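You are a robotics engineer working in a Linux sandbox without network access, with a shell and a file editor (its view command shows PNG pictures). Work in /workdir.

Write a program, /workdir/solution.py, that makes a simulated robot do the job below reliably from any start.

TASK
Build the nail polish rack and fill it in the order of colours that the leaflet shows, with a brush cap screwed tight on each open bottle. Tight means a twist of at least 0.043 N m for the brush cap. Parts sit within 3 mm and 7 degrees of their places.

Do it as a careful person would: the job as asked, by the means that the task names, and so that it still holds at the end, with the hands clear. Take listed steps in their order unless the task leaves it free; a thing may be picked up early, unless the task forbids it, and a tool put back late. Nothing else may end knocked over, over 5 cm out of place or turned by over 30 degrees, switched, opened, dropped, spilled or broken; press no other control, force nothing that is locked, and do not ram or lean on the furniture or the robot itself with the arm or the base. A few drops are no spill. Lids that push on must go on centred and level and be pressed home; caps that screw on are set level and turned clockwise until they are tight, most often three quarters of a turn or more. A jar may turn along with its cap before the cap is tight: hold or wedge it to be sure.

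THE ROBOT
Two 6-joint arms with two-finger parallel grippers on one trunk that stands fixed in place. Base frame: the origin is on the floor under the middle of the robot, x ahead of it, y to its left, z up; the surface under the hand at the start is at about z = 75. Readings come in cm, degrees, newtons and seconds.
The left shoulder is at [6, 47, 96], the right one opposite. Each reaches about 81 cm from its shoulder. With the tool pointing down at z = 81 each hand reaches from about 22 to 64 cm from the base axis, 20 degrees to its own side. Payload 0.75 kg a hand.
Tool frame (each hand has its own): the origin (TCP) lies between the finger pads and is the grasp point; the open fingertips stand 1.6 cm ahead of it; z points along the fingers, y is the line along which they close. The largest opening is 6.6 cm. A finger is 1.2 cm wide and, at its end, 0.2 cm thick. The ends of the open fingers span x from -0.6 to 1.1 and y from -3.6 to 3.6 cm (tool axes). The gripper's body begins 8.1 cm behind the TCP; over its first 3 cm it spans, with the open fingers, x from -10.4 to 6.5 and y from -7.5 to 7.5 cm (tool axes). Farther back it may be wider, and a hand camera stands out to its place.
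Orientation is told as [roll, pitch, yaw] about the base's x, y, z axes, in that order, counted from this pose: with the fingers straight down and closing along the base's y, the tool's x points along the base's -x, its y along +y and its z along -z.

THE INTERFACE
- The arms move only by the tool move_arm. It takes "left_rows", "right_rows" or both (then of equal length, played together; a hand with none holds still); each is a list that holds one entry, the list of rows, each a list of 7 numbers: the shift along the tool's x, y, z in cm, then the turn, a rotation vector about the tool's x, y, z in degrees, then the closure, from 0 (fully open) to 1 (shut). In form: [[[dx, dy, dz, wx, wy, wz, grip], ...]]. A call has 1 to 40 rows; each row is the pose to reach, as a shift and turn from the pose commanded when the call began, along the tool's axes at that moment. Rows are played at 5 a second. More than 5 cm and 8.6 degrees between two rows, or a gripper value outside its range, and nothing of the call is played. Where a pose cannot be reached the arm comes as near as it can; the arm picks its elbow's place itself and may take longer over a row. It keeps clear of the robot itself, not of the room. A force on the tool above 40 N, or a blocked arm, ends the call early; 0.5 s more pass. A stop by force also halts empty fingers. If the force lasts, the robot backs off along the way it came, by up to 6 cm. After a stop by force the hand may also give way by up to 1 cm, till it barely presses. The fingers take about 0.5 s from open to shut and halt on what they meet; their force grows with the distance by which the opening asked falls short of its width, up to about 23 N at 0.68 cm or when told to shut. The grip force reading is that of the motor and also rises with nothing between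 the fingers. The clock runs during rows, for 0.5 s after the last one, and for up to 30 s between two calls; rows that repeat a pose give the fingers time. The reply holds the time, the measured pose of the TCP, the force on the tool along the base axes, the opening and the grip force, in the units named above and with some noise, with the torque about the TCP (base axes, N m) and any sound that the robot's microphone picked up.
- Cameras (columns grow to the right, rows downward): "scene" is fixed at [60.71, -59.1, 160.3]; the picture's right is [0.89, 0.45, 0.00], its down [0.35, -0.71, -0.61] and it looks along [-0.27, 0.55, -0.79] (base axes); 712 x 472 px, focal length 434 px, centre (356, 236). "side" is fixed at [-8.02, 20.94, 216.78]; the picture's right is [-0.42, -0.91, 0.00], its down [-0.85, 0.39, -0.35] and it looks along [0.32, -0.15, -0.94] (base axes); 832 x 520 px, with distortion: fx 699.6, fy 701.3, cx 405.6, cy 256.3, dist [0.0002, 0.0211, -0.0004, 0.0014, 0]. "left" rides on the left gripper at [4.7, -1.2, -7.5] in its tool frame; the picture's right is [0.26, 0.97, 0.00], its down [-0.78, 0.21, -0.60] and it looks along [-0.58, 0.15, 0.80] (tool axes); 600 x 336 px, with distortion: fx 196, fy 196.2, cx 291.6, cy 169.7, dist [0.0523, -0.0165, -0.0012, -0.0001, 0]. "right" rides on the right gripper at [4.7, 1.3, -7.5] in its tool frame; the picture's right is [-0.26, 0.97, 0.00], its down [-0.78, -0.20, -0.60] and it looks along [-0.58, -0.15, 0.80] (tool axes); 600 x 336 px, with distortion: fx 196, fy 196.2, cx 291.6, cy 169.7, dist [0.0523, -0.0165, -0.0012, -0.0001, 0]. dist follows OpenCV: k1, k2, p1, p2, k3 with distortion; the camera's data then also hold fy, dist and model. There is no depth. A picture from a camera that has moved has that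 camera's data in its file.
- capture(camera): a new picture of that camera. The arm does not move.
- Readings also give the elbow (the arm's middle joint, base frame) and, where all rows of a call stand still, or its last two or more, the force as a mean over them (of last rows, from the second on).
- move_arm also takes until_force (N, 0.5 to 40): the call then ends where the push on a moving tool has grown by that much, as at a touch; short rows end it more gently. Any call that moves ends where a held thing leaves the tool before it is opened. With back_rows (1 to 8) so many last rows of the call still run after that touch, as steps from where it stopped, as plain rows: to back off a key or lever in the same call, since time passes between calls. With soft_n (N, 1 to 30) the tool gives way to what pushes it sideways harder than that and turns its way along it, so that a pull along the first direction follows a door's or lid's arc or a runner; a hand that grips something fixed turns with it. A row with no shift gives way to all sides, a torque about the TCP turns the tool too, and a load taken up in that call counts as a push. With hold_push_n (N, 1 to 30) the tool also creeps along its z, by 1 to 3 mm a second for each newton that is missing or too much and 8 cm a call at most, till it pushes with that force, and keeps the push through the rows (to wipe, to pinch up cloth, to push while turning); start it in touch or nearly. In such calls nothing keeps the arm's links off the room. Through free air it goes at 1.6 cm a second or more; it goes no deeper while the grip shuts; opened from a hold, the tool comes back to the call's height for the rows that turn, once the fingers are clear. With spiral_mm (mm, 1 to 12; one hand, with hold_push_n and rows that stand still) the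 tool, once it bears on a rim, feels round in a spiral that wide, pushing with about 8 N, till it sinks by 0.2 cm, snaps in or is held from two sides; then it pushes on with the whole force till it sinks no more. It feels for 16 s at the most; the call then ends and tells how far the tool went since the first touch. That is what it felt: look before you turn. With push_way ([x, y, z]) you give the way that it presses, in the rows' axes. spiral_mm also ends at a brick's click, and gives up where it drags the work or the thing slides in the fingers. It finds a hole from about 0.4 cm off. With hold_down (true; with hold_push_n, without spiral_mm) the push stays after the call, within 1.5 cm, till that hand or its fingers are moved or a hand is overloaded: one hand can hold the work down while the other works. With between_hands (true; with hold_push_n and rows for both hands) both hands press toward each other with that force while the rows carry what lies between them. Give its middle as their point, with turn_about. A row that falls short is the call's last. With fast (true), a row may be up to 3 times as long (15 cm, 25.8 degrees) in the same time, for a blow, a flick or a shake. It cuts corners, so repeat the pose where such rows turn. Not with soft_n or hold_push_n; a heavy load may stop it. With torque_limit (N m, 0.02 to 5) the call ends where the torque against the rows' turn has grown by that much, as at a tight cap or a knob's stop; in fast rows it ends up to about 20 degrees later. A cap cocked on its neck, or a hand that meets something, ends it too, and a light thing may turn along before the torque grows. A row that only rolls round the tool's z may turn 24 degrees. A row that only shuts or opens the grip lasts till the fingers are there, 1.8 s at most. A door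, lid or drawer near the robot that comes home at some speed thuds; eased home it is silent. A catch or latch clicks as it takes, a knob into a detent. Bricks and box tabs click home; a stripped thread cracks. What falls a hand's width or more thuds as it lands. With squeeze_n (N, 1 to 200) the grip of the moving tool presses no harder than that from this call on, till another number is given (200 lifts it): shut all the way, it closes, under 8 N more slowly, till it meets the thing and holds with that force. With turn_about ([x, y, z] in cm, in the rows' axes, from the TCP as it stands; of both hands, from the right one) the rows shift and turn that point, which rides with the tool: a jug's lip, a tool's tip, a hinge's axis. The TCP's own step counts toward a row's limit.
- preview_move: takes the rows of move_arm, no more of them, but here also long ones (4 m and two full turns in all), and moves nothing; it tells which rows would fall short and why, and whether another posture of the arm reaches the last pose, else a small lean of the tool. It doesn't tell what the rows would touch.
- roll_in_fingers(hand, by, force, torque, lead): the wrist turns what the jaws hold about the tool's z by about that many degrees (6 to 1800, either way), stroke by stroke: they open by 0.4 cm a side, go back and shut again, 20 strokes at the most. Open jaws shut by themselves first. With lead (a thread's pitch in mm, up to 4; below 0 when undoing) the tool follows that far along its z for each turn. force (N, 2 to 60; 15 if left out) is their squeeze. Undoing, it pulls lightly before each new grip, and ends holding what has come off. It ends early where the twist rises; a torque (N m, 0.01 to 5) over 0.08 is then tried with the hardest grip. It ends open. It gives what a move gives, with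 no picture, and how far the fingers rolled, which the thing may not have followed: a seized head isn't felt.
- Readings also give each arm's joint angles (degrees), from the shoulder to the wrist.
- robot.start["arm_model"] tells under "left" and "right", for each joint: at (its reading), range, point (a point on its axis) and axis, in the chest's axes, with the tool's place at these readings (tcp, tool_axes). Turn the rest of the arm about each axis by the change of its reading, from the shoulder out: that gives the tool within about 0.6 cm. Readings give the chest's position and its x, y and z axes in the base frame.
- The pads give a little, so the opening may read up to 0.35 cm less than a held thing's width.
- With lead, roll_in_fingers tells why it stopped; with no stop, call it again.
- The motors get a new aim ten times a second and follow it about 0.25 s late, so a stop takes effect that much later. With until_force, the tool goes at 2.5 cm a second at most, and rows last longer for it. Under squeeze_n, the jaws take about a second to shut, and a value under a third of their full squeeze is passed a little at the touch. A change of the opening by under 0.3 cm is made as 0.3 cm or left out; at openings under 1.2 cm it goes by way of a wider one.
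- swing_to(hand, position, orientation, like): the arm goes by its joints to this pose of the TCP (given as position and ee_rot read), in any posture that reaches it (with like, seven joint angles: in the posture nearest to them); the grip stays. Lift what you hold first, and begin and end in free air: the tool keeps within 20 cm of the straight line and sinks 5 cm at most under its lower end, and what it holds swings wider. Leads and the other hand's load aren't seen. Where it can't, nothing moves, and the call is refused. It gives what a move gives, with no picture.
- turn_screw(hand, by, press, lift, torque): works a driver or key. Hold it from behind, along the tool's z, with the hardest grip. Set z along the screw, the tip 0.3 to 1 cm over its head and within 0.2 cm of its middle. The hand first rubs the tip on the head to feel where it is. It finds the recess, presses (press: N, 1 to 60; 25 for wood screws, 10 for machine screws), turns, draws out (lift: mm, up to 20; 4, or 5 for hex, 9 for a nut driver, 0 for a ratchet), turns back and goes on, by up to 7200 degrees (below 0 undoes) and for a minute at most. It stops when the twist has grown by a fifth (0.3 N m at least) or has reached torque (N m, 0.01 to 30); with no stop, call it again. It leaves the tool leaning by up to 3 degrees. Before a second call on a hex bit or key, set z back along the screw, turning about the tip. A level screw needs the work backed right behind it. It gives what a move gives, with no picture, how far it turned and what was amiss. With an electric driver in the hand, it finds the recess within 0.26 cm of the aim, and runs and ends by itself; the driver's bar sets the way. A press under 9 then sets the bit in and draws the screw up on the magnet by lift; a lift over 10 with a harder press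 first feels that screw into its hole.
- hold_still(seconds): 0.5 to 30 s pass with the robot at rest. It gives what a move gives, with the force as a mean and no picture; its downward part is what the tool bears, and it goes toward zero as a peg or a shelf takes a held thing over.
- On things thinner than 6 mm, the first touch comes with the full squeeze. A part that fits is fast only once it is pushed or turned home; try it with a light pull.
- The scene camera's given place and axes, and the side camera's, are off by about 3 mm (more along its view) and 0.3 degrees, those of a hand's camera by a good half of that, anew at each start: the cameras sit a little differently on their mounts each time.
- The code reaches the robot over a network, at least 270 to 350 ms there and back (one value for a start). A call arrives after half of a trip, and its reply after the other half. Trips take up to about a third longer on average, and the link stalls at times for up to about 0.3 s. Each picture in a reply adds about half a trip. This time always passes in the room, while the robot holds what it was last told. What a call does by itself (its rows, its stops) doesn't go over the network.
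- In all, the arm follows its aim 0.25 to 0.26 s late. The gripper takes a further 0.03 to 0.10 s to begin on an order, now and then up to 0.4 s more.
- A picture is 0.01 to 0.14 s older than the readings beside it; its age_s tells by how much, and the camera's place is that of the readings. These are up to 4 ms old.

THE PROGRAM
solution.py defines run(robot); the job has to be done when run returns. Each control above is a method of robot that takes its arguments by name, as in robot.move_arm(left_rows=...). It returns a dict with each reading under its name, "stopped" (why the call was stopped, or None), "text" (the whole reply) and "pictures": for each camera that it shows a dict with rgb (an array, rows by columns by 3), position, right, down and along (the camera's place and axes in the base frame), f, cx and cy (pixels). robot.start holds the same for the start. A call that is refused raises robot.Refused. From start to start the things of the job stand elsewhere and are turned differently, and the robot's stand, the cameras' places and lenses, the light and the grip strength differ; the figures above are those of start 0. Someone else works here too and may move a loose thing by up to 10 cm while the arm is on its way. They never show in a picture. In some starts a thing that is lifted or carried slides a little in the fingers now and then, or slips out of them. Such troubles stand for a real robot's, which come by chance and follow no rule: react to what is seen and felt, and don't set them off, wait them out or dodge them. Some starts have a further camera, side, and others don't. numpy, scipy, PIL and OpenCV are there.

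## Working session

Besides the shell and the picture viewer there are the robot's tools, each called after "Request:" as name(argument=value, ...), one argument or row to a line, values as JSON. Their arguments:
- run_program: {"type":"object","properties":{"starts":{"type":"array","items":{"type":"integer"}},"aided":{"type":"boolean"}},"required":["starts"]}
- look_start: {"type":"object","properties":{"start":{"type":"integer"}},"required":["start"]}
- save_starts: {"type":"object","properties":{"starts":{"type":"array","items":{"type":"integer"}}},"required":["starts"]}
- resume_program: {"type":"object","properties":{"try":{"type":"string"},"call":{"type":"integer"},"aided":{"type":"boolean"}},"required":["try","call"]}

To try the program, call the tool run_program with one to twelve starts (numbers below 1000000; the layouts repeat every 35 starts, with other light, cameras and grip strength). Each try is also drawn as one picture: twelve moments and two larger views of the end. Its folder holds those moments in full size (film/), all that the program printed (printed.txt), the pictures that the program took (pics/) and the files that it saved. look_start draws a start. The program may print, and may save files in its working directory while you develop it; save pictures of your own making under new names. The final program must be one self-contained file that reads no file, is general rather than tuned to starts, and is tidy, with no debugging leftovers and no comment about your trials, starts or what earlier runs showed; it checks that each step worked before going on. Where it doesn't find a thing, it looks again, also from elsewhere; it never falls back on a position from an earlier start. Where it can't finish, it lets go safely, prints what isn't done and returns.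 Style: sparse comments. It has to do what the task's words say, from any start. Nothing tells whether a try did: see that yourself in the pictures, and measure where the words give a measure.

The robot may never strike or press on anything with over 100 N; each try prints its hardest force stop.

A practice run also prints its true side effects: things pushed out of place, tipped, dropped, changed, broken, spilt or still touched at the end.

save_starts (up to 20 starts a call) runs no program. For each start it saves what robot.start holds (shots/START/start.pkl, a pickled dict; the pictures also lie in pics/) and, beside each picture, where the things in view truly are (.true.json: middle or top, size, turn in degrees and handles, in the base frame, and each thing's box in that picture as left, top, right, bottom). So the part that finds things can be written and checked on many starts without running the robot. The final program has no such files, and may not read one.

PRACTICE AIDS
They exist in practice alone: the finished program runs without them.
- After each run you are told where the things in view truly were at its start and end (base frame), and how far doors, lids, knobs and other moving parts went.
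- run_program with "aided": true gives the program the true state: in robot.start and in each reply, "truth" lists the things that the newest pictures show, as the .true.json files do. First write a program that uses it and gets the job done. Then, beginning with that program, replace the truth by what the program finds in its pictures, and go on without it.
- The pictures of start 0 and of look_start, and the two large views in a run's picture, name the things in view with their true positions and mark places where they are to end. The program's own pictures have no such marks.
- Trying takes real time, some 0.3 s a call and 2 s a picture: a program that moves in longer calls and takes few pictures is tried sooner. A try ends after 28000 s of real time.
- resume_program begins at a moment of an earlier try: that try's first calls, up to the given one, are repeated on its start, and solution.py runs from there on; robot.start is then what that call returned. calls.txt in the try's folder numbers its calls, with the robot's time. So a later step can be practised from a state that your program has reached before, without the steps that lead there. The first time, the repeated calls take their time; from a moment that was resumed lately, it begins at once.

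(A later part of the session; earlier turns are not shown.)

View /workdir/v/a.png

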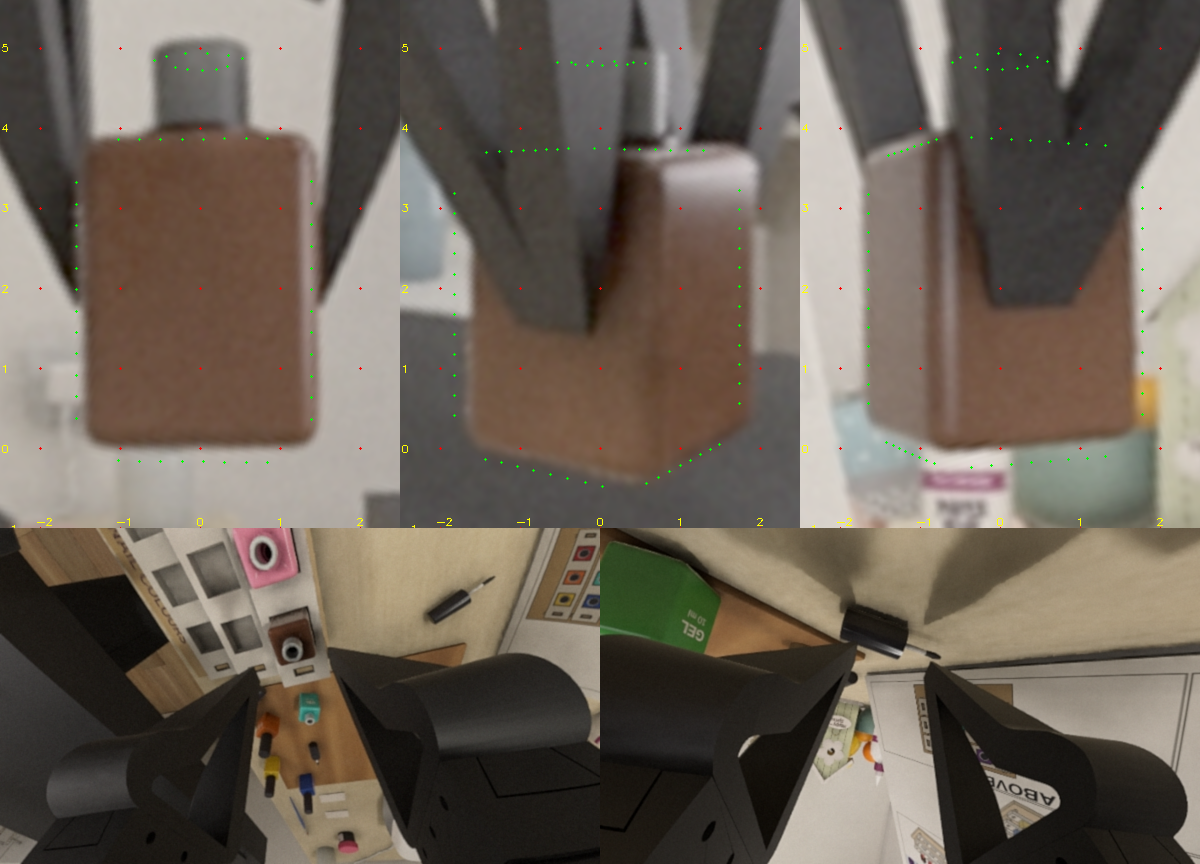

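```bash
cd /workdir && wc -l parts/*.py src/*.py && ls runs | tail -20
```

```text
  178 parts/a_math.py
  157 parts/b_shapes.py
   58 parts/c_gripper.py
  138 parts/d_filter.py
  245 parts/e_vision.py
  227 parts/f_arm.py
  203 parts/g_world.py
   70 parts/h_find.py
  120 parts/i_plan.py
  178 parts/j_handle.py
   50 src/exp2.py
   57 src/exp3.py
   40 src/exp4.py
   43 src/harness.py
   35 src/kin.py
   62 src/vis0.py
   51 src/x1.py
   16 src/x2.py
   13 src/x3.py
    6 src/x4.py
   14 src/x5.py
   75 src/xc.py
    6 src/xd.py
 2042 total
004_start5
005_start0
005_start26
005_start3
006_start0
007_start0
007_start23
008_start0
009_start0
010_start0
011_start0
012_start0
013_start0
014_start0
015_start0
016_start0
017_start0
018_start0
019_start0
020_start0
```

```bash
cd /workdir && cat parts/a_math.py parts/b_shapes.py parts/c_gripper.py
```

```text
"""Builds the nail polish rack, fills it as the leaflet shows and screws the brush caps on.

Lengths are in cm and angles in degrees. Poses are 4 x 4 matrices.
"""
import copy
import itertools

import cv2
import numpy as np

cv2.setNumThreads(1)

EX, EY, UP = np.eye(3)
RAD = np.pi / 180
FINGERS_DOWN = np.diag([-1.0, 1.0, -1.0])


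class Failed(Exception):
    """A step did not work out."""


# ---------------------------------------------------------------- poses

def unit(v):
    return v / (np.linalg.norm(v, axis=-1, keepdims=True) + 1e-12)


def norm(v):
    return float(np.linalg.norm(v))


def dots(a, b):
    return np.einsum('...i,...i->...', a, b)


def cross(a, b):
    a, b = np.asarray(a), np.asarray(b)
    return a[..., [1, 2, 0]] * b[..., [2, 0, 1]] - a[..., [2, 0, 1]] * b[..., [1, 2, 0]]


def angle(a, b):
    return float(np.arccos(np.clip(unit(a) @ unit(b), -1, 1)) / RAD)


def wrap(a, period=360):
    return (a + period / 2) % period - period / 2


def turn(v):
    return cv2.Rodrigues(np.asarray(v, float) * RAD)[0]


def turn_of(R):
    return cv2.Rodrigues(np.ascontiguousarray(R))[0].ravel() / RAD


def rx(a):
    return turn([a, 0, 0])


def ry(a):
    return turn([0, a, 0])


def rz(a):
    return turn([0, 0, a])


def pose(R=None, p=(0, 0, 0)):
    T = np.eye(4)
    if R is not None:
        T[:3, :3] = R
    T[:3, 3] = p
    return T


def shift(*p):
    return pose(None, p if len(p) == 3 else p[0])


def flat(x, y, z, yaw):
    return pose(rz(yaw), (x, y, z))


def yaw_of(T):
    return float(np.arctan2(T[1, 0], T[0, 0]) / RAD)


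def inv(T):
    return pose(T[:3, :3].T, -T[:3, :3].T @ T[:3, 3])


def apply(T, points):
    return np.asarray(points) @ T[:3, :3].T + T[:3, 3]


def twist(x):
    return pose(turn(x[3:]), x[:3])


def untwist(T):
    return np.r_[T[:3, 3], turn_of(T[:3, :3])]


def gap(A, B):
    """Distance and angle between two poses."""
    d = untwist(inv(A) @ B)
    return norm(d[:3]), norm(d[3:])


def between(A, B, share):
    return A @ twist(share * untwist(inv(A) @ B))


def adjoint(T):
    A = np.zeros((6, 6))
    A[:3, :3] = A[3:, 3:] = T[:3, :3]
    A[:3, 3:] = cross(T[:3, 3], T[:3, :3].T).T * RAD
    return A


def frame(z, x):
    """Rotation with its z axis along z and its x axis as near to x as can be."""
    z = unit(np.asarray(z, float))
    y = unit(cross(z, x))
    return np.array([cross(y, z), y, z]).T


def heading(a):
    return np.array([np.cos(a * RAD), np.sin(a * RAD), 0.0])


# ---------------------------------------------------------------- arm kinematics

UPPER_ARM, FOREARM, HAND, BEND = 30.585, 30.0, 19.97, 11.227
SHOULDER = {'left': np.array([6.0, 47, 96]), 'right': np.array([6.0, -47, 96])}
JOINT_LOW = np.array([-170, -95, BEND + 18, -130, 10, -168])
JOINT_HIGH = np.array([170, 66, 165, 130, 121, 168])


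def links(q):
    """Tool pose, joint axes and points on these axes, all from the shoulder."""
    A = rz(q[0])
    F = A @ ry(q[1] + q[2])
    rolled = F @ rz(q[3])
    R = rolled @ ry(q[4]) @ rz(q[5])
    elbow = UPPER_ARM * (A @ ry(q[1] + BEND))[:, 2]
    wrist = elbow + FOREARM * F[:, 2]
    axes = np.array([UP, A[:, 1], A[:, 1], F[:, 2], rolled[:, 1], R[:, 2]])
    return pose(R, wrist + HAND * R[:, 2]), axes, np.array([0 * UP, 0 * UP, elbow, wrist, wrist, wrist])


def forward(q):
    return links(q)[0]


def inverse(T):
    w = T[:3, 3] - HAND * T[:3, 2]
    c = (w @ w - UPPER_ARM ** 2 - FOREARM ** 2) / (2 * UPPER_ARM * FOREARM)
    if abs(c) > 1:
        return None
    bend = np.arccos(c)
    lean = np.arctan2(np.hypot(w[0], w[1]), w[2]) - np.arctan2(FOREARM * np.sin(bend), UPPER_ARM + FOREARM * c)
    waist = np.arctan2(w[1], w[0])
    M = (rz(waist / RAD) @ ry((lean + bend) / RAD)).T @ T[:3, :3]
    q = [waist, lean - BEND * RAD, bend + BEND * RAD, np.arctan2(M[1, 2], M[0, 2]),
         np.arccos(min(1.0, max(-1.0, M[2, 2]))), np.arctan2(M[2, 1], -M[2, 0])]
    return np.array(q) / RAD


def weight_torques(q):
    """Rough torque (N m) that the arm's own weight puts on each joint."""
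    T, axes, points = links(q)
    elbow, wrist = points[2], points[3]
    centres = np.array([0.7 * elbow, (elbow + wrist) / 2, wrist + 9 * T[:3, 2]])
    masses = np.array([[0, 0, 0], [0.8, 0.75, 0.9], [0, 0.75, 0.9], [0, 0, 0.9], [0, 0, 0.9], [0, 0, 0]])
    levers = (masses[:, :, None] * (centres - points[:, None])).sum(1)
    return dots(cross(levers, -0.0981 * UP), axes)


# ---------------------------------------------------------------- shapes

TABLE, TRAY_TOP, TRAY_HALF = 75.0, 75.6, (15.0, 14.0)
SLOT_X, SLOT_Y, BASE_TOP = 8.2, (-3.85, 6.25), 0.75
ROW_PITCH, ROW_RISE, POCKET_PITCH = 4.7, 2.6, 4.8
SIDE_STEP, TAB_HALF, TAB_HEIGHT, SIDE_FOOT, TONGUE_HALF = 0.4, 0.8, 1.4, -3.4, 5.0
POCKET_DEPTH = 1.3
BODY_HALF, BODY_HEIGHT, NECK_RADIUS, NECK_TOP = 1.35, 3.7, 0.6, 4.8
CAP_RADIUS, CAP_LENGTH, BRUSH_TIP, CAP_SEAT = 0.9, 3.2, -2.6, 3.9
BRIGHTER, DARKER, EITHER = 1, -1, 2


class Shape:
    """Solids (middle, half size, radius of the upright corners) and points along the edges that show."""

    def __init__(self, solids, edges=()):
        self.solids = np.array(solids, float)
        self.edges = np.vstack(edges) if len(edges) else np.zeros((0, 16))
        self.skin = np.vstack([skin_of(s) for s in self.solids])


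def solid(x, y, z, corner=0.0):
    return [*np.mean([x, y, z], 1), *np.ptp([x, y, z], axis=1) / 2, corner]


def rod(radius, z, x=0.0, y=0.0):
    return solid((x - radius, x + radius), (y - radius, y + radius), z, radius)


def skin_of(s, step=0.7):
    """Points all over the surface of a solid."""
    step = max(step, s[3:6].max() / 10)
    grid = np.stack(np.meshgrid(*[np.linspace(-1, 1, 2 + int(2 * h / step)) for h in s[3:6]]), -1).reshape(-1, 3)
    points = grid[np.abs(grid).max(1) > 0.999] * s[3:6]
    core = np.clip(points[:, :2], s[6] - s[3:5], s[3:5] - s[6])
    out = points[:, :2] - core
    points[:, :2] = core + unit(out) * np.minimum(np.linalg.norm(out, axis=1, keepdims=True), s[6])
    return points + s[:3]


def edge(a, b, face, other, step, radius=0.0, crease=0, outline=EITHER, paint=0):
    """Points along an edge between two faces. crease and outline tell how the inner side compares
    with the outer one when both faces show, or only one; paint is the kind of colour inside."""
    a, b = np.array(a, float), np.array(b, float)
    length = norm(b - a)
    trim = min(0.12, length / 4)
    count = max(1, round((length - 2 * trim) / step))
    share = (trim + (np.arange(count) + 0.5) / count * (length - 2 * trim)) / length
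    rows = np.empty((count, 16))
    rows[:, :3] = a + share[:, None] * (b - a)
    rows[:, 3:] = [*unit(b - a), *face, *other, 0, crease, outline, paint]
    rows[:, 12] = np.interp(share, (0, 1), np.broadcast_to(radius, 2))
    return rows


def rim(x, y, z, step, facing=1, hole=False, **looks):
    """The four edges of a level rectangle."""
    corners = [(x[0], y[0], z), (x[1], y[0], z), (x[1], y[1], z), (x[0], y[1], z)]
    walls = np.array([-EY, EX, EY, -EX]) * (-1 if hole else 1)
    return np.vstack([edge(corners[i], corners[(i + 1) % 4], facing * UP, walls[i], step, **looks) for i in range(4)])


def uprights(x, y, z, step, **looks):
    return np.vstack([edge((x * i, y * j, z[0]), (x * i, y * j, z[1]), EX * i, EY * j, step, **looks)
                      for i in (-1, 1) for j in (-1, 1)])


def ring(radius, z, count, facing=1, hole=False, **looks):
    rows = []
    for a in np.arange(count) * 360 / count:
        out, along = heading(a), heading(a + 90) * 0.01
        at = out * radius + z * UP
        rows.append(edge(at - along, at + along, facing * UP, -out if hole else out, 1, **looks))
    return np.vstack(rows)


def hole(x, y, z, step):
    return rim(x, y, z, step, hole=True, crease=BRIGHTER, outline=BRIGHTER)


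def both(h):
    return -h, h


def base_shape():
    x, y = both(10), both(8.8)
    slots = [hole((s - 0.33, s + 0.33), SLOT_Y, BASE_TOP, 0.35) for s in both(SLOT_X)]
    return Shape([solid(x, y, both(BASE_TOP))],
                 slots + [rim(x, y, BASE_TOP, 0.6, crease=BRIGHTER), rim(x, y, -BASE_TOP, 0.9, -1, outline=DARKER)])


def tray_shape(fittings):
    x, y = both(TRAY_HALF[0]), both(TRAY_HALF[1])
    return Shape([solid(x, y, (-0.6, 0)), *fittings],
                 [rim(x, y, 0, 0.7, outline=DARKER), rim(x, y, -0.6, 0.7, -1, outline=DARKER)])


def tier_shape():
    x, y = both(9.4), both(2.1)
    pockets = [hole((c - 1.4, c + 1.4), both(1.4), 0.8, 0.35) for c in (-POCKET_PITCH, 0, POCKET_PITCH)]
    holes = [hole((c - 0.35, c + 0.35), both(0.85), 0.8, 0.3) for c in both(SLOT_X)]
    return Shape([solid(x, y, both(0.8))],
                 pockets + holes + [rim(x, y, 0.8, 0.5, crease=BRIGHTER), rim(x, y, -0.8, 0.9, -1)])


def side_shape():
    x, end = both(0.3), 1.5 * ROW_PITCH
    solids = [solid(x, both(TONGUE_HALF), (-4.4, SIDE_FOOT))]
    path = [(-TONGUE_HALF, -4.4), (-TONGUE_HALF, SIDE_FOOT), (-end, SIDE_FOOT)]
    for row in (-1, 0, 1):
        y, z = row * ROW_PITCH, SIDE_STEP + row * ROW_RISE
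        solids += [solid(x, (y - ROW_PITCH / 2, y + ROW_PITCH / 2), (SIDE_FOOT, z)),
                   solid(x, (y - TAB_HALF, y + TAB_HALF), (z, z + TAB_HEIGHT))]
        path += [(y - ROW_PITCH / 2, z), (y - TAB_HALF, z), (y - TAB_HALF, z + TAB_HEIGHT),
                 (y + TAB_HALF, z + TAB_HEIGHT), (y + TAB_HALF, z), (y + ROW_PITCH / 2, z)]
    path += [(end, SIDE_FOOT), (TONGUE_HALF, SIDE_FOOT), (TONGUE_HALF, -4.4)]
    edges = []
    for a, b in zip(path, path[1:] + path[:1]):
        out = unit(np.array([0, a[1] - b[1], b[0] - a[0]]))
        edges += [edge((0.3 * s, *a), (0.3 * s, *b), out, s * EX, 0.35, crease=EITHER) for s in (-1, 1)]
    return Shape(solids, edges)


def cap_parts(z):
    solids = [rod(CAP_RADIUS, (z, z + CAP_LENGTH))]
    looks = dict(outline=DARKER, paint=2)
    return solids, [uprights(0, 0, (z + 0.1, z + CAP_LENGTH - 0.1), 0.25, radius=(CAP_RADIUS, 0.8), **looks),
                    ring(0.8, z + CAP_LENGTH, 18, **looks), ring(CAP_RADIUS, z, 18, -1, **looks)]


def cap_shape():
    solids, edges = cap_parts(0)
    return Shape(solids + [rod(0.2, (BRUSH_TIP, 0))], edges)


def bottle_shape(capped):
    r = 0.25
    core, z = BODY_HALF - r, (r, BODY_HEIGHT - r)
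    solids = [solid(both(BODY_HALF), both(BODY_HALF), (0, BODY_HEIGHT), r)]
    looks = dict(radius=r, paint=1)
    edges = [uprights(core, core, z, 0.25, **looks), rim(both(core), both(core), z[0], 0.25, -1, **looks),
             rim(both(core), both(core), z[1], 0.25, **looks)]
    if capped:
        more, others = cap_parts(CAP_SEAT)
        return Shape(solids + more, edges + others)
    return Shape(solids + [rod(NECK_RADIUS, (BODY_HEIGHT, NECK_TOP))],
                 edges + [ring(0.38, NECK_TOP, 12, hole=True, crease=BRIGHTER, outline=BRIGHTER),
                          ring(NECK_RADIUS, NECK_TOP, 14, outline=BRIGHTER)])


BASE, TIER, SIDE, CAP = base_shape(), tier_shape(), side_shape(), cap_shape()
BOTTLE = {capped: bottle_shape(capped) for capped in (False, True)}
HOLDERS = [(x, -11.4) for x in both(7.6)]
TRAY = {'left': tray_shape([solid((x - 5.8, x + 5.8), (y + 0.35 * s, y + s), (0, 1.1)) for x, y in HOLDERS for s in (-1, 1)]),
        'right': tray_shape([rod(1.25, (0, 3.0), 11.3, y) for y in (-10.5, -3.5, 3.5, 10.5)])}


# ---------------------------------------------------------------- gripper

OPEN, TIP, PAD_X = 6.6, 1.65, 0.3
# Cross-sections of a finger: z, its two x limits, and how far its inner and outer face stand off the gap.
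FINGER = np.array([[TIP, -0.2, 0.85, 0.0, 0.2], [-1.5, -1.25, 1.5, 0.2, 1.45], [-3.4, -1.9, 1.9, 0.35, 2.3],
                   [-4.6, -2.3, 2.6, 0.4, 2.7], [-6.5, -2.6, 2.7, 0.4, 3.0]])
FINGER_LINES = np.array([[[0.85, 0.03, TIP], [1.48, 1.43, -1.5]], [[-0.17, 0.01, TIP], [-1.22, 0.28, -1.5]]])
HAND_SOLIDS = np.array([solid(both(2.6), both(7.5), (-9.6, -6.5)), solid((3.4, 6.4), both(2.6), (-10.5, -6.4)),
                        solid((-10.5, -2.6), both(2.7), (-13.2, -8.1)), solid(both(3.4), both(3.8), (-15, -9.6)),
                        solid(both(3.0), both(3.0), (-23, -15))])
HAND_SKIN = np.vstack([skin_of(s, 1.7) for s in HAND_SOLIDS])


def finger_section(z):
    return np.array([np.interp(-z, -FINGER[:, 0], FINGER[:, k]) for k in range(1, 5)])


def finger_skin():
    points = []
    for z in (TIP, 1.3, 0.9, 0.4, -0.2, -0.8, -1.5, -2.1, -2.7, -3.4, -4, -4.6, -5.5, -6.5):
        x0, x1, y0, y1 = finger_section(z)
        xs = np.linspace(x0, x1, 2 + int((x1 - x0) / 0.9))
        points += [(x, y, z) for x in xs for y in (y0, y1)]
        points += [(x, (y0 + y1) / 2, z) for x in (x0, x1) if y1 - y0 > 1]
    return np.array(points)


FINGER_SKIN = finger_skin()


def both_fingers(points, width):
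    one = points + EY * width / 2
    return np.vstack([one, one * (1, -1, 1)])


def gripper_skin(width):
    return np.vstack([both_fingers(FINGER_SKIN, width), HAND_SKIN])


def gripper_solids(width):
    solids = list(HAND_SOLIDS)
    cuts = (TIP, 0.7, -0.4, -1.6, -3.0, -6.5)
    for front, back in zip(cuts, cuts[1:]):
        x0, x1, _, y = finger_section(back)
        solids += [solid((x0, x1), (s * width / 2, s * (width / 2 + y)), (back, front)) for s in (-1, 1)]
    return np.array(solids)


def finger_edges():
    """The outlines by which a hand's camera finds its own open fingers."""
    edges = []
    for s in (-1, 1):
        outer, inner = (FINGER_LINES + EY * OPEN / 2) * (1, s, 1)
        edges += [edge(a, b, out, out, 0.12, outline=DARKER)
                  for a, b, out in ((*outer, s * EY), (*inner, -s * EY - EX), (outer[0], inner[0], UP))]
    return np.vstack(edges)
```

```bash
cd /workdir && cat parts/d_filter.py parts/e_vision.py
```

```text
# ---------------------------------------------------------------- what is known, and how well

class Filter:
    """One Kalman filter over the errors of the arms, the cameras and the poses of all things."""

    SIZE = 260

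    def __init__(self):
        self.x = np.zeros(self.SIZE)
        self.P = np.zeros((self.SIZE, self.SIZE))
        self.used = 0

    def block(self, spread):
        part = slice(self.used, self.used + len(spread))
        self.used = part.stop
        self.restart(part, np.diag(np.square(spread)))
        return part

    def restart(self, part, covariance):
        self.x[part] = self.P[part] = self.P[:, part] = 0
        self.P[part, part] = covariance

    def fade(self, part, keep, spread):
        self.x[part] *= keep
        self.P[part] *= keep
        self.P[:, part] *= keep
        self.P[part, part] += np.diag(np.square(spread)) * (1 - keep ** 2)

    def own(self, part, T):
        """How a frame at T moves in the world with its six errors."""
        J = np.zeros((6, self.SIZE))
        J[:, part] = adjoint(T)
        return J


def spread_about(T, axes, spread):
    """Covariance of the pose T in its own frame, from spreads along and about other axes."""
    A = adjoint(pose(T[:3, :3].T @ axes))
    return A @ np.diag(np.square(spread)) @ A.T


class Thing:
    """A rigid thing. It lies in the world, or rides on a holder: a hand or the rack's base."""

    likeness = None

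    def __init__(self, known, kind, shape, T, spread, colour=None):
        self.known, self.kind, self.shape, self.colour = known, kind, shape, colour
        self.part = known.block(np.ones(6))
        self.holder, self.anchor = None, T
        self.seated = False
        self.put(T, spread)

    def __str__(self):
        return f'{self.colour} {self.kind}' if self.colour else self.kind

    @property
    def local(self):
        return self.anchor @ twist(self.known.x[self.part])

    @property
    def T(self):
        return self.local if self.holder is None else self.holder.T @ self.local

    @property
    def at(self):
        return self.T[:3, 3]

    def jacobian(self):
        J = self.known.own(self.part, self.T)
        return J if self.holder is None else J + self.holder.jacobian()

    def put(self, T, spread, holder=None):
        """Start anew from the pose T; it and its spread are told in the holder's axes."""
        self.holder, self.anchor = holder, T
        self.known.restart(self.part, spread_about(T, np.eye(3), spread))

    def doubt(self, spread):
        self.known.P[self.part, self.part] += spread_about(self.local, np.eye(3), spread)

    def hand_over(self, holder):
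        """Change the holder and keep what is known of the pose."""
        known, T = self.known, self.T
        B = adjoint(inv(T)) @ (self.jacobian() - (0 if holder is None else holder.jacobian()))
        known.P[self.part] = B @ known.P
        known.P[:, self.part] = known.P @ B.T
        known.x[self.part] = 0
        self.holder, self.anchor = holder, T if holder is None else inv(holder.T) @ T

    def spread_from(self, other, point):
        """How unsure a point of this thing is, as seen from another frame."""
        B = adjoint(inv(self.T @ shift(point))) @ (self.jacobian() - other.jacobian())
        return np.sqrt(np.maximum(np.diag(B @ self.known.P @ B.T), 0))


class Solids:
    """Many solids in the world, to measure distances and to block rays."""

    def __init__(self, placed):
        placed = [(T, s) for T, s in placed if len(s)]
        self.R = np.concatenate([np.broadcast_to(T[:3, :3], (len(s), 3, 3)) for T, s in placed])
        self.middle = np.vstack([apply(T, s[:, :3]) for T, s in placed])
        self.half = np.vstack([s[:, 3:6] for _, s in placed])
        self.corner = np.concatenate([s[:, 6] for _, s in placed])
        extent = (np.abs(self.R) * self.half[:, None]).sum(2)
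        self.low, self.high = self.middle - extent, self.middle + extent

    def near(self, low, high):
        return np.flatnonzero(((self.low < high) & (self.high > low)).all(1))

    def distance(self, points, most=2.0):
        """Signed distance of each point from the nearest solid, counted up to most."""
        k = self.near(points.min(0) - most, points.max(0) + most)
        found = np.full(len(points), float(most))
        k_at, p_at = np.nonzero(((points > self.low[k, None] - most) & (points < self.high[k, None] + most)).all(2))
        if len(p_at):
            k = k[k_at]
            d = np.abs(np.einsum('ni,nij->nj', points[p_at] - self.middle[k], self.R[k])) - self.half[k]
            x, y = d[:, 0] + self.corner[k], d[:, 1] + self.corner[k]
            side = np.hypot(np.maximum(x, 0), np.maximum(y, 0)) + np.minimum(np.maximum(x, y), 0) - self.corner[k]
            d = np.hypot(np.maximum(side, 0), np.maximum(d[:, 2], 0)) + np.minimum(np.maximum(side, d[:, 2]), 0)
            np.minimum.at(found, p_at, d)
        return found

    def hide(self, eye, points, spare=0.15):
        """Which points cannot be seen from the eye."""
        k = self.near(np.minimum(points.min(0), eye), np.maximum(points.max(0), eye))
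        half = self.half[k] - 0.05 - 0.3 * self.corner[k, None] * (1, 1, 0)
        start = np.einsum('ki,kij->kj', eye - self.middle[k], self.R[k])
        outside = (np.abs(start) > half).any(1)
        k, half, start = k[outside], half[outside, None], start[outside, None]
        ray = points - eye
        step = 1 / (ray @ self.R[k] + 1e-9)
        a, b = (-half - start) * step, (half - start) * step
        enter, leave = np.minimum(a, b).max(2), np.maximum(a, b).min(2)
        return ((enter < leave) & (leave > 0) & (enter < 1 - spare / np.linalg.norm(ray, axis=1))).any(0)


# ---------------------------------------------------------------- pictures and edges

class View:
    """A picture with its camera. The place of a hand's camera follows from the filter."""

    def __init__(self, picture, arm=None):
        self.rgb = np.ascontiguousarray(picture['rgb'][..., :3], np.uint8)
        self.height, self.width = self.rgb.shape[:2]
        self.focal = np.array([picture['f'], picture.get('fy', picture['f'])])
        self.centre = np.array([picture['cx'], picture['cy']]) - 0.5
        self.lens = np.array(picture.get('dist', np.zeros(5)), float)
        self.given = pose(frame(picture['along'], picture['right']), picture['position'])
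        self.arm, self.cache = arm, {}
        self.clear = np.ones((self.height, self.width), bool)
        if arm and arm.eye is not None:
            arm.observe(self.given @ inv(arm.eye))
            self.stance, self.opening = arm.stance, arm.width
            self.mask_fingers()

    def mask_fingers(self):
        covered = np.zeros((self.height, self.width), np.uint8)
        eye = inv(self.arm.eye @ twist(self.arm.known.x[self.arm.eye_part]))
        for front, back in zip(FINGER, FINGER[1:]):
            corners = np.array([(c[i], c[j], c[0]) for c in (front, back) for i in (1, 2) for j in (3, 4)])
            for half in np.split(both_fingers(corners, self.opening), 2):
                hull = cv2.convexHull(np.round(self.pixels(apply(eye, half))).astype(np.int32))
                cv2.fillConvexPoly(covered, hull, 1)
        self.clear = cv2.dilate(covered, np.ones((5, 5), np.uint8)) == 0

    def unmasked(self):
        twin = copy.copy(self)
        twin.clear, twin.cache = np.ones_like(self.clear), {}
        return twin

    @property
    def T(self):
        if self.arm is None:
            return self.given
        return self.arm.pose_at(self.stance) @ self.arm.eye @ twist(self.arm.known.x[self.arm.eye_part])

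    def jacobian(self):
        if self.arm is None:
            return 0
        return self.arm.jacobian(self.stance) + self.arm.known.own(self.arm.eye_part, self.T)

    def slack(self):
        """Spread of the camera's pose that the filter does not keep."""
        if self.arm is None:
            return np.array([0.3, 0.3, 0.5, 0.3, 0.3, 0.3])
        return np.repeat([0.004, 0.02], 3) if self.stance is self.arm.stance else WANDER

    def kept(self, name, make):
        if name not in self.cache:
            self.cache[name] = make()
        return self.cache[name]

    @property
    def image(self):
        return self.kept('image', lambda: cv2.GaussianBlur(self.rgb.astype(np.float32), (0, 0), 0.6))

    def pixels(self, seen):
        z = np.maximum(seen[..., 2], 0.3)
        x, y = seen[..., 0] / z, seen[..., 1] / z
        k1, k2, p1, p2, k3 = self.lens
        r2 = np.minimum(x * x + y * y, 3.6)
        gain = 1 + r2 * (k1 + r2 * (k2 + r2 * k3))
        return np.stack([x * gain + 2 * p1 * x * y + p2 * (r2 + 2 * x * x),
                         y * gain + 2 * p2 * x * y + p1 * (r2 + 2 * y * y)], -1) * self.focal + self.centre

    def project(self, points):
        return self.pixels(apply(inv(self.T), points))

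    def sample(self, image, uv):
        flat_uv = uv.astype(np.float32).reshape(-1, uv.shape[-2], 2)
        found = cv2.remap(image, flat_uv, None, cv2.INTER_LINEAR, borderMode=cv2.BORDER_REPLICATE)
        return found.reshape(uv.shape[:-1] + image.shape[2:])

    def shows(self, uv):
        u, v = (np.clip(uv[..., k] + 0.5, 0, size - 1).astype(int) for k, size in enumerate((self.width, self.height)))
        return (u > 1) & (u < self.width - 2) & (v > 1) & (v < self.height - 2) & self.clear[v, u]

    def slopes(self):
        def make():
            light = cv2.GaussianBlur(np.log(self.rgb.mean(2, dtype=np.float32) + 15), (0, 0), 1.6)
            return np.dstack(np.gradient(light)[::-1]) * self.clear[..., None]
        return self.kept('slopes', make)


class Sight:
    """The edges of a shape that one view should show, with the shape at the pose seen (in the camera's axes)."""

    def __init__(self, view, edges, seen, blockers=None):
        self.view, self.seen = view, seen
        eye = inv(seen)[:3, 3]
        ray = unit(edges[:, :3] - eye)
        face, other = -dots(edges[:, 6:9], ray), -dots(edges[:, 9:12], ray)
        outline = (face * other < 0) | (face == other)
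        crease = ~outline & (face > 0.05) & (other > 0) & (edges[:, 13] != 0)
        out = unit(cross(edges[:, 3:6], ray))
        out *= np.sign(dots(out, edges[:, 9:12] + edges[:, 6:9] * np.where(outline, 1, -1)[:, None]))[:, None]
        points = edges[:, :3] + edges[:, 12:13] * out
        inside = apply(seen, points)
        uv = view.pixels(inside)
        stretch = np.linalg.norm(view.pixels(apply(seen, points + 0.1 * edges[:, 3:6])) - uv, axis=1)
        keep = (outline | crease) & (inside[:, 2] > 1.5) & view.shows(uv) & (np.abs(dots(edges[:, 3:6], ray)) < 0.97)
        keep &= np.hypot(inside[:, 0], inside[:, 1]) < 1.8 * inside[:, 2]
        if blockers is not None and keep.any():
            T = view.T @ seen
            keep[keep] = ~blockers.hide(view.T[:3, 3], apply(T, points[keep]))
        self.points, self.along, self.out = points[keep], edges[keep, 3:6], out[keep]
        self.sense = np.where(outline, edges[:, 14], edges[:, 13])[keep]
        self.paint = edges[keep, 15].astype(int)
        self.share = np.clip(stretch[keep], 0.15, 1)
        self.count = len(self.points)

    def lay(self, error):
        """Pixels, outward normals and how a change of pose moves each point along its normal."""
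        seen = self.seen @ twist(error)
        uv = self.view.pixels(apply(seen, self.points))
        along = unit(self.view.pixels(apply(seen, self.points + 0.02 * self.along)) - uv)
        normal = along[:, ::-1] * (1, -1)
        scale = dots(self.view.pixels(apply(seen, self.points + 0.02 * self.out)) - uv, normal) / 0.02
        J = np.abs(scale)[:, None] * np.hstack([self.out, cross(self.points, self.out) * RAD])
        return uv, normal * np.sign(scale)[:, None], J

    def scores(self, errors, most=70):
        """Rough fit of many guesses at once."""
        k = np.unique(np.linspace(0, self.count - 1, most).astype(int))
        normal = self.lay(np.zeros(6))[1][k]
        moved = self.points[k] + errors[:, None, :3] + cross(errors[:, None, 3:] * RAD, self.points[k])
        uv = self.view.pixels(apply(self.seen, moved))
        rise = dots(self.view.sample(self.view.slopes(), uv), normal)
        rise = np.where(self.sense[k] == EITHER, np.abs(rise), -rise * self.sense[k])
        return (np.clip(rise / 0.05, -0.3, 1) * self.view.shows(uv)).mean(1) * self.share.sum()

    def measure(self, error, reach, likeness=None):
        """Offset (pixels) of the nearest fitting edge from each point, its weight, and the Jacobian."""
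        view = self.view
        uv, normal, J = self.lay(error)
        steps = np.arange(-reach - 2, reach + 2.01, 0.5)
        line = uv[:, None] + steps[:, None] * normal[:, None]
        aside = (normal[:, ::-1] * (0.8, -0.8))[:, None]
        colours = (view.sample(view.image, line + aside) + view.sample(view.image, line - aside)) / 2
        change = colours[:, 3:-1] - colours[:, 1:-3]
        size = np.sqrt(dots(change, change))
        darker = -change.sum(2) * self.sense[:, None] > 0
        strength = size * (darker | (self.sense[:, None] == EITHER)) / (colours[:, 2:-2].sum(2) / 3 + 25)
        strength *= view.shows(line[:, 2:-2])
        if likeness is not None:
            like = likeness(colours, self.paint)
            drop = np.clip((like[:, :-4] - like[:, 4:]) * 2.5, 0.05, 1) * np.clip(like[:, :-4] * 2, 0.05, 1)
            strength = np.where(self.paint[:, None] > 0, np.minimum(strength * 2, 0.25) * drop, strength)
        steps = steps[2:-2]
        peak = (size[:, 1:-1] >= size[:, :-2]) & (size[:, 1:-1] > size[:, 2:])
        merit = peak * np.minimum(strength[:, 1:-1], 0.2) * np.exp(-(steps[1:-1] / reach) ** 2)
        i, k = np.arange(self.count), merit.argmax(1) + 1
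        a, b, c = size[i, k - 1], size[i, k], size[i, k + 1]
        offset = steps[k] + np.clip(0.25 * (a - c) / np.minimum(a - 2 * b + c, -1e-6), -0.25, 0.25)
        weight = (merit[i, k - 1] > 0) * np.clip((strength[i, k] - 0.02) / 0.06, 0, 1)
        return offset, weight * self.share, J


class Match:
    """Fit of one shape to several views at once. prior is the covariance of its pose errors in all views."""

    def __init__(self, sights, prior, likeness=None):
        self.sights, self.prior, self.likeness = sights, prior, likeness
        self.stiff = np.linalg.inv(prior)
        self.total = sum(s.share.sum() for s in sights)
        self.blur = max(np.sqrt(dots(J @ prior[6 * i:6 * i + 6, 6 * i:6 * i + 6], J).mean())
                        for i, J in enumerate(s.lay(np.zeros(6))[2] for s in sights))
        self.error, self.information, self.support, self.merit = None, None, 0.0, -np.inf

    def guesses(self, count=3):
        random = np.random.default_rng(1)
        root = np.linalg.cholesky(self.prior)
        tries = random.standard_normal((int(np.clip(12 * self.blur ** 2, 150, 1500)), len(root))) * 1.2
        for width in (0.45, 0.25, 0.12, 0):
            errors = tries @ root.T
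            score = sum(s.scores(errors[:, 6 * i:6 * i + 6]) for i, s in enumerate(self.sights))
            best = tries[np.argsort(0.002 * self.total * dots(tries, tries) - score)[:10]]
            tries = np.vstack([best, np.repeat(best, 25, 0) + width * random.standard_normal((250, len(root)))])
        picked = []
        for guess in best:
            if all(norm(guess - other) > 0.6 for other in picked):
                picked.append(guess)
        return [root @ guess for guess in picked[:count]]

    def refine(self, error, reaches):
        size = len(error)
        for reach in reaches:
            found = [s.measure(error[6 * i:6 * i + 6], reach, self.likeness) for i, s in enumerate(self.sights)]
            step, information, pull = np.zeros(size), np.zeros((size, size)), np.zeros(size)
            for scale in np.geomspace(reach * 0.7, max(0.6, reach * 0.25), 3):
                for i, (offset, weight, J) in enumerate(found):
                    k = slice(6 * i, 6 * i + 6)
                    w = weight / (1 + ((offset - J @ step[k]) / scale) ** 2) ** 2 / 0.5 ** 2
                    information[k, k], pull[k] = J.T @ (w[:, None] * J), J.T @ (w * offset)
                step = np.linalg.solve(information + self.stiff, pull - self.stiff @ error)
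            error = error + step
        hits = sum((np.minimum(2 * weight, s.share) * (np.abs(offset - J @ step[6 * i:6 * i + 6]) < 0.9)).sum()
                   for i, (s, (offset, weight, J)) in enumerate(zip(self.sights, found)))
        surprise = error @ self.stiff @ error
        merit = hits / self.total - 0.002 * surprise
        if merit > self.merit:
            self.error, self.information, self.merit = error, information, merit
            self.support, self.surprise = hits / self.total, surprise

    def run(self):
        self.refine(np.zeros(len(self.prior)), (np.clip(round(2 * self.blur), 3, 7), 3, 2))
        if self.blur > 2.2 and self.merit < 0.9:
            for guess in self.guesses():
                self.refine(guess, (4, 3, 2))
        return self


def fit(known, frame_of, edges, views, blockers=None, likeness=None, floor=(0.008, 0.08)):
    """Match the edges of something with a pose and a Jacobian; None where too little of it is in view."""
    T, J = frame_of.T, frame_of.jacobian()
    sights = [Sight(v, edges, inv(v.T) @ T, blockers and blockers(v)) for v in views]
    sights = [s for s in sights if s.count >= 8]
    if not sights:
        return None
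    B = np.vstack([adjoint(inv(T)) @ (J - s.view.jacobian()) for s in sights])
    prior = B @ known.P @ B.T
    for i, s in enumerate(sights):
        A = adjoint(inv(s.seen)) * s.view.slack()
        prior[6 * i:6 * i + 6, 6 * i:6 * i + 6] += A @ A.T + np.diag(np.repeat(floor, 3) ** 2)
    match = Match(sights, prior, likeness).run()
    match.B, match.frame_of = B, frame_of
    return match


def believe(known, match):
    """Take a match into the filter."""
    gain = known.P @ match.B.T @ match.stiff
    wanted = [s.seen @ twist(e) for s, e in zip(match.sights, match.error.reshape(-1, 6))]
    known.x += gain @ match.error
    if np.abs(match.error).max() > 1:
        left = np.concatenate([untwist(inv(match.frame_of.T) @ s.view.T @ w) for s, w in zip(match.sights, wanted)])
        known.x += gain @ (left - match.error + match.B @ gain @ match.error)
    known.P -= gain @ (match.prior - np.linalg.inv(match.information + match.stiff)) @ gain.T
    known.P[:] = (known.P + known.P.T) / 2
```

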